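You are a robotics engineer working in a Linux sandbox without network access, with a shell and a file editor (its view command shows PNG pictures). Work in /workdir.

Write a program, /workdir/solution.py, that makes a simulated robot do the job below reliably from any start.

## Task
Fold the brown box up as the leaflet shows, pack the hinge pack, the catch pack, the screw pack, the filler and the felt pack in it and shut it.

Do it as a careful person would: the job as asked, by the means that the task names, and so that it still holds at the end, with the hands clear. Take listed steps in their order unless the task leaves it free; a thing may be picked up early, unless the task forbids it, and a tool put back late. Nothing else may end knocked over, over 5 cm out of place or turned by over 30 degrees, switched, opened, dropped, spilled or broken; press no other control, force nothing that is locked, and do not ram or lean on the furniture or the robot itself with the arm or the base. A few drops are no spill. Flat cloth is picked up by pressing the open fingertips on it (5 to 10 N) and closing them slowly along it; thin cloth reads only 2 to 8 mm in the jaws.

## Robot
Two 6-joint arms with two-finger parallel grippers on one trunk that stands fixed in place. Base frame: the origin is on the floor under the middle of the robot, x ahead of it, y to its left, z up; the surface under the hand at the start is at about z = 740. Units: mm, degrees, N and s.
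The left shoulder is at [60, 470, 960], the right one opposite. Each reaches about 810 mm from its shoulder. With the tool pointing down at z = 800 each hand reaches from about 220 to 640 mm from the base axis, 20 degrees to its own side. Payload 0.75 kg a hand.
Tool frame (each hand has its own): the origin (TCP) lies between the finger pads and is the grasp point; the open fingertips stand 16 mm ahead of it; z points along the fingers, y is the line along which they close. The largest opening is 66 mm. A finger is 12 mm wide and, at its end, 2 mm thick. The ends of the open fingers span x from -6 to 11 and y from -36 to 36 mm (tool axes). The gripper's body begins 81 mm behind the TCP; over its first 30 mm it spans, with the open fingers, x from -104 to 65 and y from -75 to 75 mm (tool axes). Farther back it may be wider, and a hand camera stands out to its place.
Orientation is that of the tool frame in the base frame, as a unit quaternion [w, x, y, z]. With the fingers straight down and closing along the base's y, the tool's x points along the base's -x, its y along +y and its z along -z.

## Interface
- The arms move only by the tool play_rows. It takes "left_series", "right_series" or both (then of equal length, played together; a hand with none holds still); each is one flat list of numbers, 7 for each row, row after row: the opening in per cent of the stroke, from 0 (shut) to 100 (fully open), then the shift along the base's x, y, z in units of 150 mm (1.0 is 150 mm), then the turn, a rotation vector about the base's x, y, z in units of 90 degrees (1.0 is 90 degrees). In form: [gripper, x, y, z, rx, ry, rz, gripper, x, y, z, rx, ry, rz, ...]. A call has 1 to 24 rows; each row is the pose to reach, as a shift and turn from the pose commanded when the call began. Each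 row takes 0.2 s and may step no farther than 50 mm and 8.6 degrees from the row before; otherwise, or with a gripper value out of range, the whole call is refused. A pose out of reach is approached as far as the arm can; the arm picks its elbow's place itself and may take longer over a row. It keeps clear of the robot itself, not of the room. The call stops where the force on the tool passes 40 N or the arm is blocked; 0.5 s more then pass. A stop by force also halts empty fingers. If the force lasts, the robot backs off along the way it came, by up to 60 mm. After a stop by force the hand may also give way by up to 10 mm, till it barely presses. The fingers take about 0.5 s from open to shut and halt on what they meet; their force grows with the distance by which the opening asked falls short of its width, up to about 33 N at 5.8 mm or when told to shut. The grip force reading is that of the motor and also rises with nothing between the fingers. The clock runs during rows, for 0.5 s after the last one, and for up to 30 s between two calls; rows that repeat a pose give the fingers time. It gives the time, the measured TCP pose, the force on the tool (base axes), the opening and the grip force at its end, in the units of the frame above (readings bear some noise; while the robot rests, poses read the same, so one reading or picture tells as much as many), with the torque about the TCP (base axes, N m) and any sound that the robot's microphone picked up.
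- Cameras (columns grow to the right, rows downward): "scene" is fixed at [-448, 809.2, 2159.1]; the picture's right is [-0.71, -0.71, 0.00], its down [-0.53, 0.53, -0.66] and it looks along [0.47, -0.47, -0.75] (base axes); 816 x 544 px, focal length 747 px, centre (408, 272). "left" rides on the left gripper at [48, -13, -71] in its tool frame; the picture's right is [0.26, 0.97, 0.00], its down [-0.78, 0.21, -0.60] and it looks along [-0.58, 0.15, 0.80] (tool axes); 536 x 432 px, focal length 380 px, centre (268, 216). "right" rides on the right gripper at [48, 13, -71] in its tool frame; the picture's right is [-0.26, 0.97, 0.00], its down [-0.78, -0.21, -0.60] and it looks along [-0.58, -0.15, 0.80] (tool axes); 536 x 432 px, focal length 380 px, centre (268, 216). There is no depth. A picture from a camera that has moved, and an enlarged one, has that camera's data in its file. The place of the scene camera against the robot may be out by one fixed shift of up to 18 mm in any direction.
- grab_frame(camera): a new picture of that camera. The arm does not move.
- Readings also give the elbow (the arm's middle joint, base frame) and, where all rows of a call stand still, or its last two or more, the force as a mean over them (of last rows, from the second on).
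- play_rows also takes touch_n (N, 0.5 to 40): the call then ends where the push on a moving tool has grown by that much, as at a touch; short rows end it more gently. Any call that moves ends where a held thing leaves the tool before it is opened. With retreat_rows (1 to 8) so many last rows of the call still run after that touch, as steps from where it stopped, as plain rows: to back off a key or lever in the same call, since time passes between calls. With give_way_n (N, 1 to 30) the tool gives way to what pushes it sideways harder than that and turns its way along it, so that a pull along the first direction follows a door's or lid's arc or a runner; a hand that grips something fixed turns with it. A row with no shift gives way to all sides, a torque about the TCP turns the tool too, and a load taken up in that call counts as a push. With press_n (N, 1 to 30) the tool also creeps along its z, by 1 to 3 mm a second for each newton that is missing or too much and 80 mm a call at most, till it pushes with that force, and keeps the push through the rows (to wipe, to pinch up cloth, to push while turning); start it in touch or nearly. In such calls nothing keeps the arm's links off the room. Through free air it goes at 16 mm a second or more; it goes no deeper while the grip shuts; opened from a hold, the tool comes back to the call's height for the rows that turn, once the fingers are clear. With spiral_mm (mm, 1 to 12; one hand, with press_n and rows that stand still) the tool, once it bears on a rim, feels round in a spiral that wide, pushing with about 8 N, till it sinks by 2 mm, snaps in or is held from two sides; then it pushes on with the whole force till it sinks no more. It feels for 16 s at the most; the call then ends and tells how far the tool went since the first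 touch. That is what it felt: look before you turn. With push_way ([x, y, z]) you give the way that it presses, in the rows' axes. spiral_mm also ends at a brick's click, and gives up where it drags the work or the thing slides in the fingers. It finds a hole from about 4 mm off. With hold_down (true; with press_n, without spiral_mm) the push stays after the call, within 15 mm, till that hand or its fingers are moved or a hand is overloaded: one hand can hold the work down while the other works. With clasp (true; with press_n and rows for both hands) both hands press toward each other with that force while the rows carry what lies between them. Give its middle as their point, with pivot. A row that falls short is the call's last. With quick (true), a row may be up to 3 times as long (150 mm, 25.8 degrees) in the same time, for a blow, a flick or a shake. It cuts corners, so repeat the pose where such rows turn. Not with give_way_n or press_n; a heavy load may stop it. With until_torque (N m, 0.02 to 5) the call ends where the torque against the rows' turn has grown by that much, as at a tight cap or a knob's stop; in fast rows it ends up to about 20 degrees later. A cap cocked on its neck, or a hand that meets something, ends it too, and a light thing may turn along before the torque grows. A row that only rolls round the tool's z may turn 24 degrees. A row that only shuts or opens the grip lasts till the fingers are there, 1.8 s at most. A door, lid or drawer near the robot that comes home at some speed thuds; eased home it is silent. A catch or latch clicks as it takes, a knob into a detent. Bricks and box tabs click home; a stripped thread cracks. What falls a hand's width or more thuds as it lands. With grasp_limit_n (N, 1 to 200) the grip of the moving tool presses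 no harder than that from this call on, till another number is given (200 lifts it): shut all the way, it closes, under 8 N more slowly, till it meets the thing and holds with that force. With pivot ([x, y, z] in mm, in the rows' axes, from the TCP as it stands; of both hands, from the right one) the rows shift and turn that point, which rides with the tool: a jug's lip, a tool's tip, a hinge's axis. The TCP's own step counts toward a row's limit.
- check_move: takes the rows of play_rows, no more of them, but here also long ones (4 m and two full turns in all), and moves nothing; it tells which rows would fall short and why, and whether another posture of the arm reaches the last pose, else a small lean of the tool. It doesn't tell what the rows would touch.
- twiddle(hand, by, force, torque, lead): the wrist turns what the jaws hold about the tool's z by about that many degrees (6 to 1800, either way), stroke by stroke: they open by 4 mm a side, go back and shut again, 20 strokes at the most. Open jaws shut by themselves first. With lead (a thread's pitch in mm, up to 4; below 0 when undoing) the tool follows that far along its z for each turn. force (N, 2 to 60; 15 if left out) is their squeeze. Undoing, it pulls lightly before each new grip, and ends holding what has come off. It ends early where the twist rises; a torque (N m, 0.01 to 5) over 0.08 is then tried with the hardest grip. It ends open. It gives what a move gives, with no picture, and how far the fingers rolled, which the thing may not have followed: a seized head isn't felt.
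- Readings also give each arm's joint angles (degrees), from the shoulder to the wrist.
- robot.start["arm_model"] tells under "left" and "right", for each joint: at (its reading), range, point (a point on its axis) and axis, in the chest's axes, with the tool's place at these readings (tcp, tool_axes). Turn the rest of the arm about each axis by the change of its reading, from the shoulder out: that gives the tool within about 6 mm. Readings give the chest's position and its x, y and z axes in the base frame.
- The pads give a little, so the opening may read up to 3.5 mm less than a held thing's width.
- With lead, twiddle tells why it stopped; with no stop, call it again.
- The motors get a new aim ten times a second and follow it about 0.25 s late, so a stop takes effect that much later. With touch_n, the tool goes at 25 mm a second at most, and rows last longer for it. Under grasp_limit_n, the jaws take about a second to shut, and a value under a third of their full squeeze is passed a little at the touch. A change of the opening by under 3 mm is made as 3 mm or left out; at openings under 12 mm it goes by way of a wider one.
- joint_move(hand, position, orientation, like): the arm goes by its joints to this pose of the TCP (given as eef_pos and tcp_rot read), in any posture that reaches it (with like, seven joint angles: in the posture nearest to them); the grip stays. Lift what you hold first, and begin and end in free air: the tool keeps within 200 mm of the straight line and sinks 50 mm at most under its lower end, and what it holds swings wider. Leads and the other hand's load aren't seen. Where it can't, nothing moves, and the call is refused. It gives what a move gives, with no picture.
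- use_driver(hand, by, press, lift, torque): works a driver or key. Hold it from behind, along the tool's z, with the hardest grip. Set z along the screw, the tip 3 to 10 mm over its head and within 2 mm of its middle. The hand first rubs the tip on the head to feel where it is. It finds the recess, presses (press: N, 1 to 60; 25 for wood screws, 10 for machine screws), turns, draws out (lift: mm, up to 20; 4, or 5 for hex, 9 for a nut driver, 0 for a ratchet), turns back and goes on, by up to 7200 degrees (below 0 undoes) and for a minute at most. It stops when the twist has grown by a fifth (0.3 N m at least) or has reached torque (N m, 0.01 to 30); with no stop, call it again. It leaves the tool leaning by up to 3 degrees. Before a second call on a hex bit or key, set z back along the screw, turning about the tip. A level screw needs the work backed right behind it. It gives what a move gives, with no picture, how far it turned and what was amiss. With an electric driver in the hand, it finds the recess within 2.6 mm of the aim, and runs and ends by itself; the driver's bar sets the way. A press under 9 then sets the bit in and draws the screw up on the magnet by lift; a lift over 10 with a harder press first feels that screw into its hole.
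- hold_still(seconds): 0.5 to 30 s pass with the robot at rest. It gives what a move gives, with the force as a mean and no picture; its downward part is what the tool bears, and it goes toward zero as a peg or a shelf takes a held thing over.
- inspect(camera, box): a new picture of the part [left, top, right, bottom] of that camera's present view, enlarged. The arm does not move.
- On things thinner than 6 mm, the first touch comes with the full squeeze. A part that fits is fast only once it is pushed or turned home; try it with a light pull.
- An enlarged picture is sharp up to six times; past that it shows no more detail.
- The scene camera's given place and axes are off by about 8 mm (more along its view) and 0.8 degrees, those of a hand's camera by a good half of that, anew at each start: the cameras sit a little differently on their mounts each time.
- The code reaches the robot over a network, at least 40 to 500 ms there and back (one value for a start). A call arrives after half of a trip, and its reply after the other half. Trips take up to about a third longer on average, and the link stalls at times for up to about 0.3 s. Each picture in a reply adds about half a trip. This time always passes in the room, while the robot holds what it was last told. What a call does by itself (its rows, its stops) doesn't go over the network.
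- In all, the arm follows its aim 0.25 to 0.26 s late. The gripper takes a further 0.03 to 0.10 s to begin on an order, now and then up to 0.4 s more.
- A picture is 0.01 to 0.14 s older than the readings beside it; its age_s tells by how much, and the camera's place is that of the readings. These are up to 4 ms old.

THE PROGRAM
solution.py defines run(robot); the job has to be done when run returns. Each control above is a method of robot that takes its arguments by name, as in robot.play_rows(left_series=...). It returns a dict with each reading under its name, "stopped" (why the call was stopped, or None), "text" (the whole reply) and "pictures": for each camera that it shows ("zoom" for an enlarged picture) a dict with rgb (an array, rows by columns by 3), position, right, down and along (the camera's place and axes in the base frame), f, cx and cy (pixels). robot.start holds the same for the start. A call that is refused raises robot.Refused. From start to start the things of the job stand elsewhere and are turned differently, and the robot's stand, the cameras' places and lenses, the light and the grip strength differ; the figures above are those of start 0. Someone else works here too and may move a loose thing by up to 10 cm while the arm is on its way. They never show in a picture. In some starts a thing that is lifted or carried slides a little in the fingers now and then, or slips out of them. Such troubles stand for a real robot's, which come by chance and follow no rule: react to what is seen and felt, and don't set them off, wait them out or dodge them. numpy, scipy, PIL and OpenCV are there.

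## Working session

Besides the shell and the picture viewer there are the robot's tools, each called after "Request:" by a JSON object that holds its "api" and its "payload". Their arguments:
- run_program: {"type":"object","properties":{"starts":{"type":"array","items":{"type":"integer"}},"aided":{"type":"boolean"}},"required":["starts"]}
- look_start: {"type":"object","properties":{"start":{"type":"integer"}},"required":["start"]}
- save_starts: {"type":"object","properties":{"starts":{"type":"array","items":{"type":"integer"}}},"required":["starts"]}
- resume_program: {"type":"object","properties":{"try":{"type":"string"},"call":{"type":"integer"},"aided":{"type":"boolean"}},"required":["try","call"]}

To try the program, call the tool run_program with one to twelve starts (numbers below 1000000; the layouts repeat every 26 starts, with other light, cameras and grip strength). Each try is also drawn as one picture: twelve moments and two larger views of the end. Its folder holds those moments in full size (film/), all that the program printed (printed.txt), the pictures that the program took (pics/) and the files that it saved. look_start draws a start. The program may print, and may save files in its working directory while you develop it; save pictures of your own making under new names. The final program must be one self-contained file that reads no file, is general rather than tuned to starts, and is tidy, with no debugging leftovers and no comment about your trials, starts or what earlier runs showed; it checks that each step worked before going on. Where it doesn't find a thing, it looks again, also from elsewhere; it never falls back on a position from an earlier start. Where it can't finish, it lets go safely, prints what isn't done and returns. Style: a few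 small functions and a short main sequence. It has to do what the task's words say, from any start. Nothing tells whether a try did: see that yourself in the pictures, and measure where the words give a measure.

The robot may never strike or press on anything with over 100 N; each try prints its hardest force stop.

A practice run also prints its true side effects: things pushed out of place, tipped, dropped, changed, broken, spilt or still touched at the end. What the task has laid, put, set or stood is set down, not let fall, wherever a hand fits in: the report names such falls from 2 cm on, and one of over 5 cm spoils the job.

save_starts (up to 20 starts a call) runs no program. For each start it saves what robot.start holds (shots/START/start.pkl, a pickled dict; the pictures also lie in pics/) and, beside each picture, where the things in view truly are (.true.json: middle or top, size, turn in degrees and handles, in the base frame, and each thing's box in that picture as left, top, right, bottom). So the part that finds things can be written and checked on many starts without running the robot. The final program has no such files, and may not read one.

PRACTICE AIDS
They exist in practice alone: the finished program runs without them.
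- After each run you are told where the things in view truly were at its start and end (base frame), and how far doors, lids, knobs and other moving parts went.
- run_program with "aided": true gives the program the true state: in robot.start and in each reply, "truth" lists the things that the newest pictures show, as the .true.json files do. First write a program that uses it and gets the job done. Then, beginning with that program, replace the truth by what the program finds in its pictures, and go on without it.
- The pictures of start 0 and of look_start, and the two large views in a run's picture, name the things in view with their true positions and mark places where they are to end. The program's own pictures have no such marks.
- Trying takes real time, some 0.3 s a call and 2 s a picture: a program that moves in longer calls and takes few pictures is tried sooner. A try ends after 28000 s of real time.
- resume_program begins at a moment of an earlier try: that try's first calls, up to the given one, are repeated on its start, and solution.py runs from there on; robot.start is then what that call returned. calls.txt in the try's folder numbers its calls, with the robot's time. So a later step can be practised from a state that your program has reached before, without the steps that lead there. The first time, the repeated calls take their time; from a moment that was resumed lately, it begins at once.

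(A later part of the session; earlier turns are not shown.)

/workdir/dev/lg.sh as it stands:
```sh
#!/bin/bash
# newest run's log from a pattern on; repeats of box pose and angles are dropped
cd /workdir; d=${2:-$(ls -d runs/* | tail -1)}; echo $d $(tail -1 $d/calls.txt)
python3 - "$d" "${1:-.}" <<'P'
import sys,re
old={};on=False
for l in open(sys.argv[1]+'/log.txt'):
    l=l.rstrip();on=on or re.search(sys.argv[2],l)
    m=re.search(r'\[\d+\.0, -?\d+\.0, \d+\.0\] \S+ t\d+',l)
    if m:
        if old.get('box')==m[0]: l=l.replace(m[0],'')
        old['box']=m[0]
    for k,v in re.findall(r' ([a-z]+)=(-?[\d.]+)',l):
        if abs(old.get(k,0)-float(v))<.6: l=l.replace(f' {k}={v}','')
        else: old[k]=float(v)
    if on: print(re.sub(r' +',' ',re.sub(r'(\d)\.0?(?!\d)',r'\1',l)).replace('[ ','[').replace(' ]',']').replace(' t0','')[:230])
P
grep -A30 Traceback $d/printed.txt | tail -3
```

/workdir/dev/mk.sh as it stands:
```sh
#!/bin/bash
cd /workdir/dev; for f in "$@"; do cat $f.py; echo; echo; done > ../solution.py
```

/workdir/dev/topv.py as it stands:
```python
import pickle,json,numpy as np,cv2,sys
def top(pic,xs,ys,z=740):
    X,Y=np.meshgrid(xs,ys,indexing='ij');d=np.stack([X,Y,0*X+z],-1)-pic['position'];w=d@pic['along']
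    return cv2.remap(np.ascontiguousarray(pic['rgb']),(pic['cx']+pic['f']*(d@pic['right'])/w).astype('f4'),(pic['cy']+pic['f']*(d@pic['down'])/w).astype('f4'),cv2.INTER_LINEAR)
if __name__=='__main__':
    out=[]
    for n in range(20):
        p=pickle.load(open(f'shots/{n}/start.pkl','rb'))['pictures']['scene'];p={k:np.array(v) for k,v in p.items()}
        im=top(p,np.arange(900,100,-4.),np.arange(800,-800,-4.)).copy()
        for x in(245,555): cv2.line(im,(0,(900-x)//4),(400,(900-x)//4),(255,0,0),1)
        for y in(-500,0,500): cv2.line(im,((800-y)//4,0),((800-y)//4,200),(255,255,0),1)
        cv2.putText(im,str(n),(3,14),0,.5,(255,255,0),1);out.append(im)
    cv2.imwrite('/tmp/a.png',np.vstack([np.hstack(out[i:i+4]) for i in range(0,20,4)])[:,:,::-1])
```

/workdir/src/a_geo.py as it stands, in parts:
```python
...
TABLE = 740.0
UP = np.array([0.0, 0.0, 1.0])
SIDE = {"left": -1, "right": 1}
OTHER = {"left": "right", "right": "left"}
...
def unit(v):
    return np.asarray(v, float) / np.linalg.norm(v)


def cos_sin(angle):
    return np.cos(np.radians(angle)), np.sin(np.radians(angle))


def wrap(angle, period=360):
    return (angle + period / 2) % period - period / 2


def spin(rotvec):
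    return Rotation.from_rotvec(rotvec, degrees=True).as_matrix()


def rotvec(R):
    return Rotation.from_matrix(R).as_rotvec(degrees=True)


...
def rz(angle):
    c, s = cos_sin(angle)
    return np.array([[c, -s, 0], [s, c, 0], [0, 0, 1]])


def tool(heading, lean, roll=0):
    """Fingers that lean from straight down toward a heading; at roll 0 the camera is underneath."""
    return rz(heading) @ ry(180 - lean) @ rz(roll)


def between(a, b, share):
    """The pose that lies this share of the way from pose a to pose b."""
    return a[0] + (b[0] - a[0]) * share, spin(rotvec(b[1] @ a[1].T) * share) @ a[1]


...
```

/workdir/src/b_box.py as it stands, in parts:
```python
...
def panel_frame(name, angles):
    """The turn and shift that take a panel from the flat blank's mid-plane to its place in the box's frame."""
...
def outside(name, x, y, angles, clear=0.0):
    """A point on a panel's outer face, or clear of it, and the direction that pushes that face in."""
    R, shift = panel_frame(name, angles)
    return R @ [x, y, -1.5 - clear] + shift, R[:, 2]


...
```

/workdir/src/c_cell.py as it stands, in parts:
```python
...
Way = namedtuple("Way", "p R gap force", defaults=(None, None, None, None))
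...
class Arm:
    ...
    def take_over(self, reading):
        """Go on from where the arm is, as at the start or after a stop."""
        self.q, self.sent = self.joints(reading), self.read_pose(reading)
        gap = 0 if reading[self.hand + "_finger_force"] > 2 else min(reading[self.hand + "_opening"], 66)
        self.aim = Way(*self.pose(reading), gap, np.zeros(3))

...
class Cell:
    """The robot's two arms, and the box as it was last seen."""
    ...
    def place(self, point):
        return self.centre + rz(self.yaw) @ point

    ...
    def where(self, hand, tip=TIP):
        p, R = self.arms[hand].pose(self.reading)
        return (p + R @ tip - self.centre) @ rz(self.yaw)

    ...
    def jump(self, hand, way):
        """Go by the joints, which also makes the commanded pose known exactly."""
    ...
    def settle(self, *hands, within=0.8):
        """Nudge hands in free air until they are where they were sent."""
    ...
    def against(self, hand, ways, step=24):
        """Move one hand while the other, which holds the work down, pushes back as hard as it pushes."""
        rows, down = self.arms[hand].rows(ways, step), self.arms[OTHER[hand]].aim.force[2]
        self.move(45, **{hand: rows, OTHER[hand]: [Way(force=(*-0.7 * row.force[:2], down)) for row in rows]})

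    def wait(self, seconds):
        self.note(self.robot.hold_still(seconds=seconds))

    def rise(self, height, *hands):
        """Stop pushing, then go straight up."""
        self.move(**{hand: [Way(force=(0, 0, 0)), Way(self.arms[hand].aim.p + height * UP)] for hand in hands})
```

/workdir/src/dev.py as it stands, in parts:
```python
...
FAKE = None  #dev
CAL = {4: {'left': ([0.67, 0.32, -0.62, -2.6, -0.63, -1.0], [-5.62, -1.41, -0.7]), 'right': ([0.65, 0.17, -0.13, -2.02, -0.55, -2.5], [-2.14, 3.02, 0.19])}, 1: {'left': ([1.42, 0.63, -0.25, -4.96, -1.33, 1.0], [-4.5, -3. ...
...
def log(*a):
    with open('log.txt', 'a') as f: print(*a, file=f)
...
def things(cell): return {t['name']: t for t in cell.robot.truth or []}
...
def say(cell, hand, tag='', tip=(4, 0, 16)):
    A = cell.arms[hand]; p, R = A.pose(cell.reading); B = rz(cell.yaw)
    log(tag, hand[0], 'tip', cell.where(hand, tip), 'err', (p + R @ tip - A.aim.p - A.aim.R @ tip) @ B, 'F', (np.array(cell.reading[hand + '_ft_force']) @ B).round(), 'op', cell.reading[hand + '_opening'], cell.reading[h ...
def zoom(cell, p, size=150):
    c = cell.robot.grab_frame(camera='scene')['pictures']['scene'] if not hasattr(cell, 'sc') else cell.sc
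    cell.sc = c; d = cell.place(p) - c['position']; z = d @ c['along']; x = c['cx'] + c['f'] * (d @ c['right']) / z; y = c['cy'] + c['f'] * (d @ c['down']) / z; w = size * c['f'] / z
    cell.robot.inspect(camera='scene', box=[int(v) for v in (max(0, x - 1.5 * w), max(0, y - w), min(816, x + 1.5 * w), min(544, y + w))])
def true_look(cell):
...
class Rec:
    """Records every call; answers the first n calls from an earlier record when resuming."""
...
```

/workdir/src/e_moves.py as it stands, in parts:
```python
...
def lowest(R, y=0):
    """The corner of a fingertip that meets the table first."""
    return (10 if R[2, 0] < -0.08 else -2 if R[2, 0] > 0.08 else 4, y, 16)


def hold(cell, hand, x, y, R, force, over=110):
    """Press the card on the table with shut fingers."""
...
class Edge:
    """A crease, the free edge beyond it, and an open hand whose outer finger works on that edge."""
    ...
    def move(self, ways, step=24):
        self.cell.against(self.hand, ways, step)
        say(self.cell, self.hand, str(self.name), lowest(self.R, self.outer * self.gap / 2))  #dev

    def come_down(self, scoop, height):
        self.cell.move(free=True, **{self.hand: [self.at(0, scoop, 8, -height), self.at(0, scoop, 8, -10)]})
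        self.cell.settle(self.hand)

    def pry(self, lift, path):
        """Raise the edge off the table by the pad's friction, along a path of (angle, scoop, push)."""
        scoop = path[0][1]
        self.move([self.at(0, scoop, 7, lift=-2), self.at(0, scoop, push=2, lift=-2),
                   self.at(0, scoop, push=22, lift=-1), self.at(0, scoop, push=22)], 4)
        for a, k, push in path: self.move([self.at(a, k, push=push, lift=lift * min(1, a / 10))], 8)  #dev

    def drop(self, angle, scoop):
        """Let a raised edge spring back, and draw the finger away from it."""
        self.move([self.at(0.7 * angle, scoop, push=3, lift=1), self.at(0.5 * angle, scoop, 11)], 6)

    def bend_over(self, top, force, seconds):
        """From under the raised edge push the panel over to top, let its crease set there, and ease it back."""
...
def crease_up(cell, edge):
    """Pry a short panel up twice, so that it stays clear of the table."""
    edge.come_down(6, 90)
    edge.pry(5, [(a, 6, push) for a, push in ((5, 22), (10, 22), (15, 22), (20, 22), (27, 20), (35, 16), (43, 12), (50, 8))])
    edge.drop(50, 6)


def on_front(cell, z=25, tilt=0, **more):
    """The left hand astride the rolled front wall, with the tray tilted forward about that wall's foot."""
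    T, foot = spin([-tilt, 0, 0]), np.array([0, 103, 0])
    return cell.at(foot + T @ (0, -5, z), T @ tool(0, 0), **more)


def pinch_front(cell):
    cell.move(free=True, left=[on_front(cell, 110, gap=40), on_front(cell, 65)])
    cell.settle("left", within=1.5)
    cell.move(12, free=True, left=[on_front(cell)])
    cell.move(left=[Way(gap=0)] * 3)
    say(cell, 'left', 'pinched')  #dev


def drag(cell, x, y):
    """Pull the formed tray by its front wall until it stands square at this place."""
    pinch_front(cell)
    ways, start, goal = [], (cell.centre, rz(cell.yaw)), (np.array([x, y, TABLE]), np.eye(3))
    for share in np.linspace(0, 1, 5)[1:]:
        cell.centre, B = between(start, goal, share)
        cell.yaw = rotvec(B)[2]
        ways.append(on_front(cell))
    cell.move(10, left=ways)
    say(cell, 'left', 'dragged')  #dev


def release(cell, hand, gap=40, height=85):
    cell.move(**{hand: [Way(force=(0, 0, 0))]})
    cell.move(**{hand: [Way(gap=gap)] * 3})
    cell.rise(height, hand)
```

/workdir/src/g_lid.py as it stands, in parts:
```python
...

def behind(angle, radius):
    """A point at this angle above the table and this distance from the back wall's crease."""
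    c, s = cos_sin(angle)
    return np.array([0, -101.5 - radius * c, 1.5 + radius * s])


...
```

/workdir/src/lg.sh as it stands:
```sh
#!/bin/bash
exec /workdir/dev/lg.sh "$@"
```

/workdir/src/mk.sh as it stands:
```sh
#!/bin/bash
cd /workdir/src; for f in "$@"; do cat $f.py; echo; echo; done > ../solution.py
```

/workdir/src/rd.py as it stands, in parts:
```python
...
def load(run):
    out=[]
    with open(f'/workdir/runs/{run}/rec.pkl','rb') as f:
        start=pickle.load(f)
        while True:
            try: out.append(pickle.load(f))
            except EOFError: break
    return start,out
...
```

```bash
cd /workdir/src; python3 - <<'E'
import re
s=open('e_moves.py').read()
s=s.replace('''        """Raise the edge off the table by the pad's friction, along a path of (angle, scoop, push)."""
        scoop = path[0][1]
        self.move([self.at(0, scoop, 7, lift=-2), self.at(0, scoop, push=2, lift=-2),
                   self.at(0, scoop, push=22, lift=-1), self.at(0, scoop, push=22)], 4)
        for a, k, push in path: self.move([self.at(a, k, push=push, lift=lift * min(1, a / 10))], 8)  #dev
''','''        """Raise the edge off the table by the pad's friction, along a path of (angle, scoop, radius, push)."""
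        scoop = path[0][1]
        self.move([self.at(0, scoop, 7, lift=-2), self.at(0, scoop, push=2, lift=-2),
                   self.at(0, scoop, push=22, lift=-1), self.at(0, scoop, push=22)], 4)
        self.move([self.at(a, k, radius, push=push, lift=lift * min(1, a / 10)) for a, k, radius, push in path], 4)
''')
s=s.replace('''    edge.pry(5, [(a, 6, push) for a, push in ((5, 22), (10, 22), (15, 22), (20, 22), (27, 20), (35, 16), (43, 12), (50, 8))])''','''    edge.pry(5, [(a, 6, 0, np.interp(a, (20, 27, 50), (22, 20, 8))) for a in (5, 10, 15, 20, 27, 35, 43, 50)])''')
s=s.replace('"""Pry a short panel up twice, so that it stays clear of the table."""','"""Pry a short panel up, so that it stays clear of the table."""')
open('e_moves.py','w').write(s)
E
cat > f_tray.py <<'E'
# ---------------------------------------------------------------- steps 2 to 5: the tray

def slide(cell, x, y):
    """Press on the flat blank with both hands and push it until it lies square at this place."""
    spots = {"left": (60, tool(-65, 32)), "right": (-230, tool(55, 25))}

    def both(height, **more):
        return {hand: cell.at((0, spot, height), R, lowest(R), **more) for hand, (spot, R) in spots.items()}

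    for hand, way in both(110).items():
        cell.jump(hand, way)
    cell.move(free=True, **{hand: [way] for hand, way in both(12, gap=0).items()})
    first = both(3, force=-10 * UP)
    cell.move(8, **{hand: [way._replace(force=None), way] for hand, way in first.items()})
    path = [both(3) for _ in shifting(cell, x, y)]
    force = {hand: 4 * unit(path[-1][hand].p - first[hand].p) - 10 * UP for hand in SIDE}
    cell.move(12, **{hand: [ways[hand]._replace(force=force[hand]) for ways in path] for hand in SIDE})
    for hand in SIDE: say(cell, hand, 'slid')  #dev
    cell.rise(110, *SIDE)


def fold_side(cell, s):
    hand, t = ("left", 1) if s < 0 else ("right", -1)
    R, holder = (tool(-90, 28), tool(80, 42)) if s < 0 else (tool(90, 42), tool(-85, 42))
    edge = Edge(cell, hand, ("side", s), 25 if s < 0 else -50, 53.5, R)
    spot = (20, 0) if s < 0 else (-5, -20)
    cell.move(**{hand: [edge.at(0, 6, 8, -120)], OTHER[hand]: [cell.at((*spot, 130), holder)]})
    hold(cell, OTHER[hand], *spot, holder, 30)
    crease_up(cell, edge)
    cell.rise(10, OTHER[hand])
    hold(cell, OTHER[hand], -20 * s, -40 * t, holder, 25, 20)
    edge.crease[1] = 45 * t
    edge.bend_over(152, 14, 12)
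    cell.rise(110, OTHER[hand])


def on_side(s, height, y, inward=0):
    """A point on a side wall that stands almost upright."""
    R, shift = panel_frame(("side", s), {("side", s): 85})
    return R @ [s * (101.5 + height), y, inward] + shift


def fold_ear(cell, s, t):
    """One hand pinches the side wall while the other's shut fingers sweep its ear round."""
    hand = "left" if t > 0 else "right"
    other, holder = OTHER[hand], spin([0, 5 * s, 0]) @ tool(90 * t, 41)

    def sweep(angle, radius=42, height=36):
        c, n = cos_sin(angle)
        y, inward = 98.2 + radius * c + 1.5 * n + 6 * np.clip(4 * n, -1, 1), radius * n - 1.5 * c - 9 * np.clip(4 * c, -1, 1)
        return cell.at(on_side(s, height, t * y, inward), tool(-90 * t, 28), gap=0)

    cell.move(free=True, **{other: [cell.at(on_side(s, 90, -50 * t), holder, gap=33)], hand: [sweep(-45, 56, 90)]})
    cell.move(15, free=True, **{other: [cell.at(on_side(s, 34, -20 * t), holder)], hand: [sweep(-45, 56)]})
    cell.settle(*SIDE, within=1.5)
    cell.move(**{other: [Way(gap=0)] * 3 + [Way(force=-8 * UP)]})
    say(cell, other, 'pinched')  #dev
    cell.move(8, **{hand: [sweep(a, np.interp(a, (-30, 15, 45), (54, 46, 42))) for a in np.linspace(-30, 154, 13)]})
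    cell.wait(8)
    say(cell, hand, 'held')  #dev
    cell.move(10, **{hand: [sweep(a) for a in (130, 110, 90, 72)]})
    cell.move(**{other: [Way(force=(0, 0, 0))] + [Way(gap=33)] * 2})
    cell.rise(60, *SIDE)


def tilted(angle):
    """Fingers that close along y and lean toward +y."""
    return spin([angle, 0, 0]) @ tool(0, 0)


def pry_front(cell):
    edge = Edge(cell, "left", "front", 0, 111, tool(0, 0))
    cell.move(left=[cell.at((0, 170, 130), tool(-90, 28))], right=[cell.at((0, -45, 120), tool(80, 35))])
    cell.jump("left", edge.at(0, 10, 8, -110))
    hold(cell, "right", 0, -45, tool(80, 35), 25)
    edge.come_down(10, 90)
    edge.pry(3.5, [(2, 10, 0, 22), (4.5, 12, 0, 20), (10, 22, 0, 15), (16, 33, -1, 11), (24, 42, -3, 9), (33, 48, -6, 6)])
    edge.drop(30, 42)


def roll_front(cell):
    """Stand the front wall up and roll its inner wall over the ears, till the left hand pinches both walls."""
    def push_up(angle):
        point, inward = outside("inner", 0, 197, {"front": angle}, 1)
        return cell.at(point, tilted(-42), gap=0, force=2.5 * inward)

    def push_over(angle, lean, gap):
        top, (c, s) = min(90, 0.75 * angle), cos_sin(angle)
        point = outside("inner", 0, 197, {"front": 90, "top": top, "inner": angle - top})[0]
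        return cell.at(point, tilted(-lean), (4, -gap / 2 - 1, 16), gap, (0, -max(7 * c, 4), -7 * s))

    cell.move(8, left=[cell.at(point, tilted(-42), gap=0) for point in ((0, 226, 22), (0, 226, 7), (0, 212, 6))])
    say(cell, 'left', 'under')  #dev
    cell.against("left", [push_up(a) for a in np.linspace(12, 90, 8)], 12)
    say(cell, 'left', 'front')  #dev
    cell.against("left", [push_over(*row) for row in ((15, 42, 10), (30, 40, 25), (45, 32, 45), (60, 25, 62), (75, 20, 60),
                                                      (90, 15, 46), (105, 8, 43), (120, 0, 40))], 8)
    say(cell, 'left', 'roll 120')  #dev
    cell.against("left", [push_over(135, 0, 40), on_front(cell, gap=40, force=(0, -4, -2))], 6)
    say(cell, 'left', 'roll 150')  #dev
    cell.move(left=[Way()])
    cell.move(limit=13, left=[Way(gap=0)] * 6)
    say(cell, 'left', 'closed')  #dev


def press_tabs(cell):
    """Press the roll down beside the left hand's pinch, and squeeze, so that the tabs click into their slots."""
    at = lambda x, y, z, **more: cell.at((x, y, z), tool(22, 45, -90), **more)
    cell.rise(110, "right")
    cell.move(right=[at(-84, -20, 120)])
    cell.move(free=True, right=[at(-89, 80, 100), at(-74, 97, 68)])
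    cell.settle("right")
    cell.move(4, right=[at(-74, 97, 58, force=-3 * UP), Way(force=-42 * UP), Way()], left=[Way(force=(0, 0, 0))])
    say(cell, 'right', 'pressed')  #dev
    cell.move(limit=200, left=[Way()] * 4)
    say(cell, 'left', 'squeezed')  #dev
    cell.rise(12, "right")
    cell.move(right=[Way(gap=20)] * 3)
    cell.rise(50, "right")
    release(cell, "left")
    cell.move(right=[at(-60, -60, 130)])
E
python3 - <<'E'
s=open('/workdir/src/e_moves.py').read()
old=s[s.index('def drag('):s.index('def release(')]
new='''def shifting(cell, x, y):
    """Move the box's frame, step by step, until it stands square at this place."""
    start, goal = (cell.centre, rz(cell.yaw)), (np.array([x, y, TABLE]), np.eye(3))
    for share in (0.25, 0.5, 0.75, 1):
        cell.centre, B = between(start, goal, share)
        cell.yaw = rotvec(B)[2]
        yield


def drag(cell, x, y):
    """Pull the formed tray by its front wall until it stands square at this place."""
    pinch_front(cell)
    cell.move(10, left=[on_front(cell) for _ in shifting(cell, x, y)])
    say(cell, 'left', 'dragged')  #dev


'''
open('/workdir/src/e_moves.py','w').write(s.replace(old,new))
s=open('/workdir/src/g_lid.py').read()
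s=s[s.index('def behind'):]
open('/workdir/src/g_lid.py','w').write('# ---------------------------------------------------------------- steps 6 to 8: the lid\n\n'+s)
E
cat > t3.py <<'E'
def run(robot):
    cell = Cell(Rec(robot))
    n = 1 if abs(robot.start['left_eef_pos'][0] - pickle.load(open('/workdir/shots/1/start.pkl', 'rb'))['left_eef_pos'][0]) < 2 else 4
    for h, A in cell.arms.items():
        A.offset, A.shift = map(np.array, CAL[n][h]); A.take_over(cell.reading)
    def look(**fake):
        true_look(cell)
        if FAKE: cell.angles.update(fake)
    look()
    if FAKE: b = things(cell)['brown box']; cell.centre, cell.yaw = np.r_[b['centre'][:2], TABLE], wrap(b['yaw'] - 180)
    slide(cell, 400, -5); look()
    for s in (-1, 1):
        fold_side(cell, s); look(); cell.angles['side', s] = 88
    for s, t in ((1, -1), (-1, -1), (-1, 1), (1, 1)):
        fold_ear(cell, s, t); look(); cell.angles['ear', s, t] = 85
    pry_front(cell); look()
    roll_front(cell)
    cell.angles.update(front=90, top=90, inner=90)
    press_tabs(cell); look(); log(cell.heard); zoom(cell, (0, 0, 30), 200)
E
./mk.sh a_geo b_box dev c_cell e_moves f_tray g_lid h_packs t3; python3 fake.py 1; python3 fake.py 4 | tail -3
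```

```text
2 slide:538 {'r sing': 6}
3 slide:540 {'r sing': 5}
4 slide:543 {'r sing': 7}
11 fold_side:555/crease_up:486/come_down:455 {'l rail platform': 6}
12 fold_side:555/crease_up:486/come_down:456/settle:399 {'l rail platform': 6}
13 fold_side:555/crease_up:486/come_down:456/settle:399 {'l rail platform': 6}
14 fold_side:555/crease_up:486/come_down:456/settle:399 {'l rail platform': 6}
15 crease_up:487/pry:461 {'l rail platform': 6}
21 fold_side:559/bend_over:471 {'l rail platform': 6}
32 fold_side:555/crease_up:486/come_down:455 {'r joints': 7}
33 fold_side:555/crease_up:486/come_down:456/settle:399 {'r joints': 7}
34 fold_side:555/crease_up:486/come_down:456/settle:399 {'r joints': 7}
35 fold_side:555/crease_up:486/come_down:456/settle:399 {'r joints': 7}
36 crease_up:487/pry:461 {'r joints': 6}
37 crease_up:487/pry:463 {'r joints': 8}
41 fold_side:557/hold:426 {"l rail ('side', -1)": 6}
42 fold_side:559/bend_over:471 {"l rail ('side', -1)": 6, 'r joints': 6}
43 fold_side:559/bend_over:472 {"l rail ('side', -1)": 6, 'r joints': 7}
44 fold_side:559/bend_over:475 {"l rail ('side', -1)": 6}
45 fold_side:559/bend_over:476 {"l rail ('side', -1)": 6}
47 fold_side:559/bend_over:480 {"l rail ('side', -1)": 6}
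49 fold_side:560/rise:411 {"l rail ('side', -1)": 6}
51 fold_ear:580 {"l cam ('ear', 1, 1)": 7}
52 fold_ear:581/settle:399 {"l cam ('ear', 1, 1)": 7}
53 fold_ear:581/settle:399 {"l cam ('ear', 1, 1)": 7}
54 fold_ear:581/settle:399 {"l cam ('ear', 1, 1)": 7}
55 fold_ear:582 {"l cam ('ear', 1, 1)": 7}
60 fold_ear:588 {"l cam ('ear', 1, 1)": 7}
61 fold_ear:589/rise:411 {"l cam ('ear', 1, 1)": 7}
63 fold_ear:580 {'r rail platform': 1}
65 fold_ear:584 {'r rail platform': 3}
72 fold_ear:580 {'l rail platform': 1}
74 fold_ear:584 {'l rail platform': 3}
102 roll_front:622 {'hands': 6}
108 press_tabs:637 {'hands': 7}
109 press_tabs:638/settle:399 {'hands': 7}
110 press_tabs:638/settle:399 {'hands': 7}
111 press_tabs:638/settle:399 {'hands': 7}
114 press_tabs:643/rise:411 {'hands': 7}
115 press_tabs:644 {'hands': -2}
116 press_tabs:645/rise:411 {'hands': -11}
117 press_tabs:646/release:522 {'hands': -9}
118 press_tabs:646/release:523 {'hands': -9}
119 press_tabs:646/release:524/rise:411 {'hands': -9}
fake ok 298.5999999999999 123
118 press_tabs:646/release:523 {'hands': -9}
119 press_tabs:646/release:524/rise:411 {'hands': -9}
fake ok 300.19999999999993 123
```

```bash
cd /workdir/src; python3 - <<'E'
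s=open('f_tray.py').read()
s=s.replace('''    cell.rise(12, "right")
    cell.move(right=[Way(gap=20)] * 3)
    cell.rise(50, "right")
    release(cell, "left")
    cell.move(right=[at(-60, -60, 130)])''','''    cell.move(4, right=[Way(force=(0, 0, 0)), at(-78, 97, 68)])
    cell.move(right=[Way(gap=14)] * 3 + [at(-105, 85, 95), at(-80, -60, 130)])
    release(cell, "left")''')
open('f_tray.py','w').write(s)
s=open('t3.py').read().replace('400, -5','405, -5');open('t3.py','w').write(s)
E
./mk.sh a_geo b_box dev c_cell e_moves f_tray g_lid h_packs t3; python3 fake.py 1 | awk '{print $NF, $(NF-1), $(NF-2), $(NF-3), $(NF-4), $2}' | uniq -f0 | cut -c1-100 | awk '!s[$1 $2 $3 $4]++'
```

```text
6} sing': {'r slide:538 2 slide:538
5} sing': {'r slide:540 3 slide:540
7} sing': {'r slide:543 4 slide:543
6} joints': {'r fold_side:555/crease_up:486/come_down:455 32 fold_side:555/crease_up:486/come_down:4
6} joints': {'r fold_side:555/crease_up:486/come_down:456/settle:399 33 fold_side:555/crease_up:486/
5} joints': {'r crease_up:487/pry:461 36 crease_up:487/pry:461
7} joints': {'r crease_up:487/pry:463 37 crease_up:487/pry:463
6} -1)": ('side', rail {"l fold_side:557/hold:426
4} joints': 'r 6, -1)": fold_side:559/bend_over:471
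6} joints': 'r 6, -1)": fold_side:559/bend_over:472
7} 1)": 1, ('ear', cam fold_ear:580
2} platform': rail {'r fold_ear:580 fold_ear:580
6} platform': rail {'r fold_ear:584 fold_ear:584
2} platform': rail {'l fold_ear:580 fold_ear:580
6} platform': rail {'l fold_ear:584 fold_ear:584
6} {'hands': roll_front:622 102 102 roll_front:622 {'hands': 6} roll_front:622
7} {'hands': press_tabs:637 108 108 press_tabs:637 {'hands': 7} press_tabs:637
7} {'hands': press_tabs:638/settle:399 109 109 press_tabs:638/settle:399 {'hands': 7} press_tabs:638
7} {'hands': press_tabs:638/settle:399 110 110 press_tabs:638/settle:399 {'hands': 7} press_tabs:638
7} {'hands': press_tabs:638/settle:399 111 111 press_tabs:638/settle:399 {'hands': 7} press_tabs:638
5} {'hands': press_tabs:644 115 115 press_tabs:644 {'hands': 5} press_tabs:644
121 297.1999999999999 ok fake fake ok 297.1999999999999 121 ok
```

Request:
{"api": "run_program", "payload": {"starts": [1,4], "aided": true}}

```text
start 1: the program ran to its end; ended at 311 s after 142 calls; force stops 0; side effects: none; picture: runs/044_start1/film.png
truly, at the start (base frame, mm): brown box middle [407.0, 13.0, 741.0], turned 170.0 degrees; hinge pack middle [354.0, 287.0, 750.0], turned 129.0 degrees; brown box inside top [407.0, 12.0, 743.0], turned 170.0 degrees; catch pack middle [364.0, -473.0, 750.0], turned -135.0 degrees; screw pack middle [477.0, 304.0, 750.0], turned -156.0 degrees; filler middle [455.0, -459.0, 750.0], turned 169.0 degrees; felt pack middle [325.0, -393.0, 749.0], turned 177.0 degrees; brown box lid middle [361.0, -234.0, 741.0], turned to 0.0 degrees (shut 90.0, open 0.0); brown box right side middle [281.0, 37.0, 741.0], turned to 0.0 degrees (shut 90.0, open 0.0); brown box right lid wing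 middle [245.0, -216.0, 741.0], turned to 0.0 degrees (shut 90.0, open 0.0); brown box right front ear middle [304.0, 162.0, 741.0], turned to -0.0 degrees (shut 90.0, open 0.0); brown box back wall middle [384.0, -113.0, 741.0], turned to -0.0 degrees (shut 90.0, open 0.0); brown box lid flap middle [340.0, -350.0, 741.0], turned to 0.0 degrees (shut 90.0, open 0.0); brown box left lid wing middle [477.0, -259.0, 741.0], turned to 0.0 degrees (shut 90.0, open 0.0); brown box right back ear middle [258.0, -89.0, 741.0], turned to 0.0 degrees (shut 90.0, open 0.0); brown box front wall middle [430.0, 139.0, 741.0], turned to -0.0 degrees (shut 90.0, open 0.0)
truly, at the end (base frame, mm): brown box middle [421.0, -1.0, 742.0], turned 175.0 degrees; hinge pack middle [354.0, 287.0, 750.0], turned 129.0 degrees; brown box inside top [421.0, -3.0, 743.0], turned 175.0 degrees; catch pack middle [364.0, -473.0, 750.0], turned -135.0 degrees; screw pack middle [477.0, 304.0, 750.0], turned -156.0 degrees; filler middle [455.0, -459.0, 750.0], turned 169.0 degrees; felt pack middle [328.0, -410.0, 749.0], turned 175.0 degrees; brown box inner wall middle [430.0, 110.0, 804.0], turned to 37.7 degrees (shut 90.0, open 0.0); brown box wall top middle [432.0, 132.0, 786.0], turned to 56.7 degrees (shut 90.0, open 0.0); brown box front wall middle [431.0, 117.0, 762.0], turned to 51.0 degrees (shut 90.0, open 0.0); brown box right front ear middle [357.0, 104.0, 768.0], turned to 87.4 degrees (shut 90.0, open 0.0); brown box left front ear middle [501.0, 92.0, 768.0], turned to 87.6 degrees (shut 90.0, open 0.0); brown box right side middle [320.0, 8.0, 768.0], turned to 90.2 degrees (shut 90.0, open 0.0); brown box left side middle [522.0, -9.0, 768.0], turned to 90.4 degrees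 (shut 90.0, open 0.0); brown box back wall middle [410.0, -129.0, 741.0], turned to -0.0 degrees (shut 90.0, open 0.0); brown box left back ear middle [484.0, -107.0, 768.0], turned to 84.8 degrees (shut 90.0, open 0.0)
truly, parts that move: brown box lid turns from 90 (shut) to 0 (open) degrees: 0 at the start, 0 to 0 on the way, -0 at the end; brown box right side turns from 90 (shut) to 0 (open) degrees: 0 at the start, 0 to 151 on the way, 90.2 at the end; brown box right lid wing turns from 90 (shut) to 0 (open) degrees: 0 at the start, 0 to 0.2 on the way, 0.1 at the end; brown box right front ear turns from 90 (shut) to 0 (open) degrees: -0 at the start, -45.4 to 145.1 on the way, 87.4 at the end; brown box back wall turns from 90 (shut) to 0 (open) degrees: -0 at the start, -0.1 to 0.4 on the way, -0 at the end; brown box lid flap turns from 90 (shut) to 0 (open) degrees: 0 at the start, 0 to 0.2 on the way, 0.2 at the end; brown box left lid wing turns from 90 (shut) to 0 (open) degrees: 0 at the start, 0 to 0.2 on the way, 0.2 at the end; brown box right back ear turns from 90 (shut) to 0 (open) degrees: 0 at the start, -45.3 to 149.1 on the way, 87.9 at the end

start 4: the program crashed; ended at 102 s after 45 calls; force stops 0; side effects: fit box is still touched; picture: runs/044_start4/film.png
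truly, at the start (base frame, mm): brown box middle [494.0, 23.0, 741.0], turned 178.0 degrees; hinge pack middle [683.0, 285.0, 750.0], turned -14.0 degrees; brown box inside top [494.0, 21.0, 743.0], turned 178.0 degrees; catch pack middle [459.0, -490.0, 750.0], turned -93.0 degrees; screw pack middle [434.0, 388.0, 750.0], turned 15.0 degrees; filler middle [365.0, -443.0, 750.0], turned 84.0 degrees; felt pack middle [325.0, -356.0, 749.0], turned 35.0 degrees; brown box lid middle [485.0, -228.0, 741.0], turned to 0.0 degrees (shut 90.0, open 0.0); brown box right lid wing middle [366.0, -227.0, 741.0], turned to 0.0 degrees (shut 90.0, open 0.0); brown box lid flap middle [480.0, -347.0, 741.0], turned to 0.0 degrees (shut 90.0, open 0.0); brown box right side middle [366.0, 28.0, 741.0], turned to 0.0 degrees (shut 90.0, open 0.0); brown box right front ear middle [371.0, 155.0, 741.0], turned to -0.0 degrees (shut 90.0, open 0.0); brown box back wall middle [489.0, -105.0, 741.0], turned to -0.0 degrees (shut 90.0, open 0.0); brown box right back ear middle [361.0, -100.0, 741.0], turned to 0.0 degrees (shut 90.0, open 0.0); brown box left lid wing middle [602.0, -236.0, 741.0], turned to 0.0 degrees (shut 90.0, open 0.0); brown box front wall middle [499.0, 151.0, 741.0], turned to -0.0 degrees (shut 90.0, open 0.0)
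truly, at the end (base frame, mm): brown box middle [429.0, -1.0, 741.0], turned 179.0 degrees; hinge pack middle [683.0, 285.0, 750.0], turned -14.0 degrees; brown box inside top [429.0, -2.0, 743.0], turned 179.0 degrees; catch pack middle [459.0, -490.0, 750.0], turned -93.0 degrees; screw pack middle [434.0, 388.0, 750.0], turned 15.0 degrees; filler middle [365.0, -443.0, 750.0], turned 84.0 degrees; felt pack middle [300.0, -367.0, 749.0], turned 30.0 degrees; brown box left side middle [556.0, -4.0, 747.0], turned to 12.8 degrees (shut 90.0, open 0.0); brown box front wall middle [432.0, 127.0, 741.0], turned to 0.0 degrees (shut 90.0, open 0.0); brown box left back ear middle [553.0, -131.0, 748.0], turned to 0.3 degrees (shut 90.0, open 0.0); brown box wall top middle [433.0, 157.0, 742.0], turned to -0.0 degrees (shut 90.0, open 0.0); brown box right side middle [301.0, 2.0, 742.0], turned to 0.1 degrees (shut 90.0, open 0.0); brown box right front ear middle [304.0, 130.0, 742.0], turned to 0.1 degrees (shut 90.0, open 0.0); brown box inner wall middle [433.0, 187.0, 742.0], turned to -0.0 degrees (shut 90.0, open 0.0); brown box back wall middle [426.0, -129.0, 741.0], turned to 0.0 degrees (shut 90.0, open 0.0); brown box left front ear middle [559.0, 124.0, 747.0], turned to 0.1 degrees (shut 90.0, open 0.0)
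truly, parts that move: brown box lid turns from 90 (shut) to 0 (open) degrees: 0 at the start, -0.1 to 0 on the way, -0 at the end; brown box right lid wing turns from 90 (shut) to 0 (open) degrees: 0 at the start, 0 to 0.2 on the way, 0.2 at the end; brown box lid flap turns from 90 (shut) to 0 (open) degrees: 0 at the start, 0 to 0.3 on the way, 0.3 at the end; brown box right side turns from 90 (shut) to 0 (open) degrees: 0 at the start, 0 to 0.1 on the way, 0.1 at the end; brown box right front ear turns from 90 (shut) to 0 (open) degrees: -0 at the start, -0 to 0.1 on the way, 0.1 at the end; brown box back wall turns from 90 (shut) to 0 (open) degrees: -0 at the start, -0 to 0.1 on the way, 0 at the end; brown box right back ear turns from 90 (shut) to 0 (open) degrees: 0 at the start, 0 to 0.1 on the way, 0.1 at the end; brown box left lid wing turns from 90 (shut) to 0 (open) degrees: 0 at the start, 0 to 0.1 on the way, 0.1 at the end
Traceback (most recent call last):
  File "solution.py", line 826, in run
    fold_side(cell, s); look(); cell.angles['side', s] = 88
    ~~~~~~~~~^^^^^^^^^
  File "solution.py", line 559, in fold_side
    edge.bend_over(152, 14, 12)
    ~~~~~~~~~~~~~~^^^^^^^^^^^^^
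  File "solution.py", line 471, in bend_over
    self.move([self.at(0, 6, 10, -25), self.at(0, 6, 8, -6)], 12)
    ~~~~~~~~~^^^^^^^^^^^^^^^^^^^^^^^^^^^^^^^^^^^^^^^^^^^^^^^^^^^^
  File "solution.py", line 451, in move
    self.cell.against(self.hand, ways, step)
    ~~~~~~~~~~~~~~~~~^^^^^^^^^^^^^^^^^^^^^^^
  File "solution.py", line 404, in against
    self.move(45, **{hand: rows, OTHER[hand]: [Way(force=(*-0.7 * row.force[:2], down)) for row in rows]})
    ~~~~~~~~~^^^^^^^^^^^^^^^^^^^^^^^^^^^^^^^^^^^^^^^^^^^^^^^^^^^^^^^^^^^^^^^^^^^^^^^^^^^^^^^^^^^^^^^^^^^^^
  File "solution.py", line 354, in move
    goal = {hand: arm.order(rows[hand][min(i, len(rows[hand]) - 1)])[:2] if hand in rows else arm.sent
                  ~~~~~~~~~^^^^^^^^^^^^^^^^^^^^^^^^^^^^^^^^^^^^^^^^^
  File "solution.py", line 298, in order
    raise Trouble(f"the {self.hand} hand cannot reach {way.p.round()}")
<run_path>.Trouble: the right hand cannot reach [560. -48. 768.]
```

```bash
cd /workdir; dev/lg.sh . runs/044_start1 | cut -c1-200; dev/lg.sh . runs/044_start4 | cut -c1-200
```

```text
runs/044_start1 142 311.2 s inspect
look [407.2 13.1 740] -10.5 [407, 13, 741] 170
slid l tip [1.7 57.8 7] err [-0.4 2.4 0.8] F [5 1 3] op 0 26.3 [409, 2, 741] 176
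slid r tip [0.4 -222.2 6] err [-2.7 3.3 0.5] F [-8 -1 13] op 0 23.2 
look [409.1 1 740] -4 [409, 1, 742] 176
hold r tip [21.7 0.2 3.3] err [1.7 0.2 0.3] F [-2 -1 24] op 0 22.8 [410, 1, 741] 176
('side', -1) l tip [-152.4 23.7 1.1] err [2.6 -1.3 0.8] F [-16 6 1] op 66.1 0.4 
('side', -1) l tip [-138.8 23.8 37.7] err [-2 -1.2 -4] F [-4 -2 -5] op 65.9 0.3 rs=43.5
('side', -1) l tip [-159.6 25.9 27.8] err [0.8 0.9 0.1] F [4 -2 -2] op 65.9 0.1 rs=17.8
hold r tip [20.5 -39.6 3.2] err [0.5 0.4 0.2] F [-4 -4 21] op 0 22.7 [412, 2, 741] 176
('side', -1) l tip [-164 43.7 7.9] err [-1 -1.3 1.6] F [-2 1 2] op 65.9 0.1 
('side', -1) l tip [-136.4 43.9 32.1] err [-7.1 -1.1 -2.1] F [-8 4 -3] op 65.9 0.1 [412, 3, 741] 176 rs=44
('side', -1) l tip [-131.4 43.5 34.8] err [-2.2 -1.5 0.6] F [-1 -5 -4] op 30.7 1.7 [413, 2, 741] 176 rs=49.6
('side', -1) l tip [-61.7 42.7 29.7] err [0.2 -2.3 5.8] F [-10 9 19] op 30.9 3.2 rs=143.5 rfe=-16 rbe=-16
held l tip [-58.7 42.6 24.9] err [3.2 -2.4 1] F [-5 1 9] op 30.4 1.4 rs=151 rfe=-45.4 rbe=-45.3
('side', -1) l tip [-122 45.8 43.9] err [1.1 0.8 0.1] F [3 -2 -3] op 30 0.1 rs=89.8 rfe=-23.1 rbe=-23
look [413 2.4 740] -3.8 [413, 2, 742] 176
hold l tip [-5.1 -20.7 3] err [-0.1 -0.7 0] F [-2 2 26] op 0 26 [414, 1, 741] 176
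('side', 1) r tip [154.6 -51.8 4.2] err [-0.4 -1.8 3.9] F [19 2 -4] op 66.1 0 ls=3.7
('side', 1) r tip [122.9 -45.5 34.6] err [-13.9 4.5 -7.1] F [5 4 -2] op 65.9 0 [414, 0, 741] 176 ls=15
('side', 1) r tip [159.8 -49.1 29.4] err [-0.7 0.9 1.7] F [-6 -3 1] op 65.9 0.1 
hold l tip [-19.8 40.1 3.1] err [0.2 0.1 0.1] F [-5 3 25] op 0 25.9 [414, -1, 741] 176
('side', 1) r tip [158.3 -47.7 1.5] err [-4.7 -2.7 -4.8] F [-5 -3 2] op 65.9 0 
('side', 1) r tip [131.4 -46.7 37.2] err [2.1 -1.7 3] F [11 5 -2] op 65.9 0.1 ls=56.9
('side', 1) r tip [131.1 -46 36.7] err [1.8 -1 2.4] F [-4 -5 1] op 30.2 0.9 ls=57.5
('side', 1) r tip [66.7 -48 29.9] err [4.8 -3 5.9] F [8 -0 14] op 30.4 1.6 ls=143.2 lbe=-15.4 lfe=-15.4
held r tip [59.7 -48.2 18.8] err [-2.2 -3.2 -5.1] F [8 2 9] op 31.1 3.3 ls=159.6 lbe=-74.1 lfe=-74.1
('side', 1) r tip [122.7 -44.4 45.3] err [-0.4 0.6 1.5] F [-6 -3 1] op 30 0.1 ls=94.9 lbe=-41 lfe=-41
look [414 -1.2 740] -4.5 [414, -1, 742] 176
pinched l tip [106.4 18.2 38.8] err [2 -1.8 3.5] F [5 -2 8] op 1.9 32.7 [416, -1, 742] 175 ls=86.1
held r tip [75.7 -67.3 41] err [-0.3 -0.2 1.2] F [-4 -1 1] op 0 26.1 [416, -1, 741] 175 lbe=144
look [416.2 -1.4 740] -4.8 lbe=85.1
pinched l tip [-103.3 19.3 36] err [1.1 -0.7 0.7] F [-0 1 -0] op 1.9 33 [417, -3, 742] 175 rs=84.2
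held r tip [-78.6 -67.8 40.4] err [-2.7 -0.7 0.5] F [-0 -1 2] op 0 26.1 [417, -4, 742] 175 rbe=149.1
look [417 -3.7 740] -5 [417, -4, 741] 175 rbe=88.2
pinched r tip [-103.8 -18.5 36.3] err [0.6 1.5 0.9] F [-1 -2 9] op 1.9 32.7 [418, -2, 741] 175
held l tip [-74.6 69.8 42.2] err [1.4 2.7 2.3] F [2 0 -2] op 0 25.9 rfe=145.1
look [418.4 -1.6 740] -4.8 rfe=85.9
pinched r tip [104 -20.9 36.4] err [-0.5 -0.9 1] F [4 5 0] op 1.9 32.8 [418, -3, 742] 175
held l tip [75.4 66.1 41.1] err [-0.6 -1 1.3] F [-2 1 2] op 0 25.7 [418, -4, 741] 176 lfe=146.3
look [417.7 -4.1 740] -4.3 [418, -4, 742] 176 ls=85.4 lfe=86.7
hold r tip [1 -45.8 3.2] err [1 -0.8 0.2] F [-2 -3 19] op 0 25.6 [418, -4, 741] 176
front l tip [-2.6 212.3 1.3] err [-2.6 -0.2 1] F [-4 15 5] op 66.1 0.5 
front l tip [-1.3 191.1 59.2] err [-1.3 0.8 1.5] F [2 5 -0] op 65.9 0 [418, -4, 741] 175 iw=14.2 wt=23.5 fw=14.4
front l tip [-1.9 218.8 33.2] err [-1.9 -0.8 1.2] F [-0 -0 1] op 65.9 0 iw=-0.3 wt=6.1 fw=-0
look [418 -3.8 740] -4.6 
under l tip [-3.8 214.3 5.5] err [-3.8 2.3 -0.5] F [-3 1 1] op 0 23.4 
front l tip [-1.2 106 97.5] err [-1.2 2 0.5] F [-3 3 2] op 0 23 [419, -4, 741] 175 iw=7.5 wt=27.7 fw=72.6 rfe=86.9
roll 120 l tip [-2.3 82.3 40.1] err [-2.3 -1.9 2] F [-3 3 5] op 40.1 0 wt=86.4 iw=31.6 fw=90.6 rfe=93.7 lfe=93.8 ls=88.9
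roll 150 l tip [-3 86.4 32.1] err [-3 -11.6 7.1] F [5 -8 0] op 40.9 1.9 wt=97 iw=32.4 rfe=92.1 lfe=92.1 ls=90.5
closed l tip [-2.8 93.7 32] err [-2.8 -4.3 7] F [-4 3 -0] op 18.1 11.5 iw=61.2 fw=89.7 rfe=89.6 lfe=89.6
pressed r tip [-73.1 97.2 56.5] err [0.9 0.2 -1.5] F [0 -3 32] op 0 26.1 [423, -4, 743] 175 t1 iw=63.6 fw=88.9 rs=90.4
squeezed l tip [1 96.1 33.1] err [1 -1.9 8.1] F [2 -1 -0] op 16.8 33.1 [423, -3, 743] 175 t1 wt=96.3
look [420.8 -0.8 740] -4.8 [421, -1, 742] 175 iw=37.7 wt=56.7 fw=51 rfe=87.4 lfe=87.6

runs/044_start4 45 101.8 s play_rows
look [494.1 22.7 740] -2.3 [494, 23, 741] 178
slid l tip [0.8 57.8 6] err [-1.3 2.4 -0.1] F [6 -1 2] op 0 21.7 [428, 1, 741] 179
slid r tip [3 -226.8 5.6] err [-0.1 -1.2 0] F [5 1 4] op 0 21.4 
look [427.6 0.2 740] -0.8 [428, 0, 741] 179
hold r tip [19.9 0.2 2.9] err [-0.1 0.2 -0.1] F [-2 -2 25] op 0 21.2 [428, 1, 741] 179
('side', -1) l tip [-159.4 25.1 -1.5] err [-4.4 0.1 -1.8] F [-23 13 12] op 66 0.1 [427, 1, 741] 179
('side', -1) l tip [-126.9 25.6 43.3] err [9.9 0.6 1.6] F [-1 0 -2] op 66 0.1 
('side', -1) l tip [-159.9 26.7 26.9] err [0.6 1.7 -0.8] F [2 -2 -1] op 66 0 
hold r tip [20.2 -40.6 3] err [0.2 -0.6 -0] F [-3 1 18] op 0 21.1 [428, 2, 741] 179
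('side', -1) l tip [-161.7 42.8 8.5] err [1.3 -2.2 2.2] F [-0 0 1] op 66 0.1 
('side', -1) l tip [-124.5 44 37] err [4.8 -1 2.8] F [-0 -0 -3] op 66 0.2 
('side', -1) l tip [-125.9 45.4 36.6] err [3.4 0.4 2.4] F [2 -2 -1] op 30.1 0.1 
('side', -1) l tip [-60.4 51.1 14.7] err [1.5 6.1 -9.2] F [-3 2 2] op 30.1 0 
held l tip [-58 51 14.3] err [3.9 6 -9.6] F [-1 1 2] op 30.1 0 
('side', -1) l tip [-122.1 46.1 43.4] err [1 1.1 -0.4] F [3 -2 -2] op 30.1 0.1 
look [428.6 2.4 740] -0.9 [429, 2, 741] 179
hold l tip [-4.9 -19.8 2.1] err [0.1 0.2 -0.9] F [-1 4 28] op 0 22.5 
('side', 1) r tip [153.5 -51.3 3.7] err [-1.5 -1.3 3.4] F [21 4 -3] op 66 0.7 [429, 1, 741] 179 ls=3.8
('side', 1) r tip [124 -44.9 33.2] err [-12.8 5.1 -8.5] F [6 4 -2] op 66 0.1 [428, 0, 741] 179 ls=12.8
('side', 1) r tip [160.5 -50.2 28.9] err [-0 -0.2 1.2] F [-8 -5 0] op 66 0 
hold l tip [-19.4 40.4 2.2] err [0.6 0.4 -0.8] F [-5 7 26] op 0 21.7 [429, -1, 741] 179
  File "solution.py", line 298, in order
    raise Trouble(f"the {self.hand} hand cannot reach {way.p.round()}")
<run_path>.Trouble: the right hand cannot reach [560. -48. 768.]
```

```bash
cd /workdir; cat > /tmp/rim.py <<'E'
import sys;sys.path.insert(0,'/workdir/dev')
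from topv import *
for n in range(20):
    p=pickle.load(open(f'/workdir/shots/{n}/start.pkl','rb'))['pictures']['scene'];p={k:np.array(v) for k,v in p.items()}
    xs=np.arange(150,400,1.);im=top(p,xs,np.arange(-550,480,2.)).astype(float)
    blue=(im[...,2]>1.25*im[...,0])&(im[...,2]>60)
    first=np.where(blue.any(0),blue.argmax(0),999);f=first[first<999]
    print(n,xs[0]+np.percentile(f,[5,15,30]),end=' | ')
E
python3 /tmp/rim.py; ls runs/044_start4/film | head -20
```

```text
00_0s.png
01_6s.png
02_13s.png
03_20s.png
04_29s.png
05_42s.png
06_49s.png
07_70s.png
08_74s.png
09_88s.png
10_94s.png
11_102s.pngTraceback (most recent call last):
  File "/tmp/rim.py", line 8, in <module>
    print(n,xs[0]+np.percentile(f,[5,15,30]),end=' | ')
                  ~~~~~~~~~~~~~^^^^^^^^^^^^^
    return _quantile_unchecked(
        a, q, axis, out, overwrite_input, method, keepdims, weights)
    return _ureduce(a,
                    func=_quantile_ureduce_func,
    ...<5 lines>...
                    overwrite_input=overwrite_input,
                    method=method)
    r = func(a, **kwargs)
    result = _quantile(arr,
                       quantiles=q,
    ...<2 lines>...
                       out=out,
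                       weights=wgt)
    previous = arr[previous_indexes]
               ~~~^^^^^^^^^^^^^^^^^^
IndexError: index 0 is out of bounds for axis 0 with size 0
```

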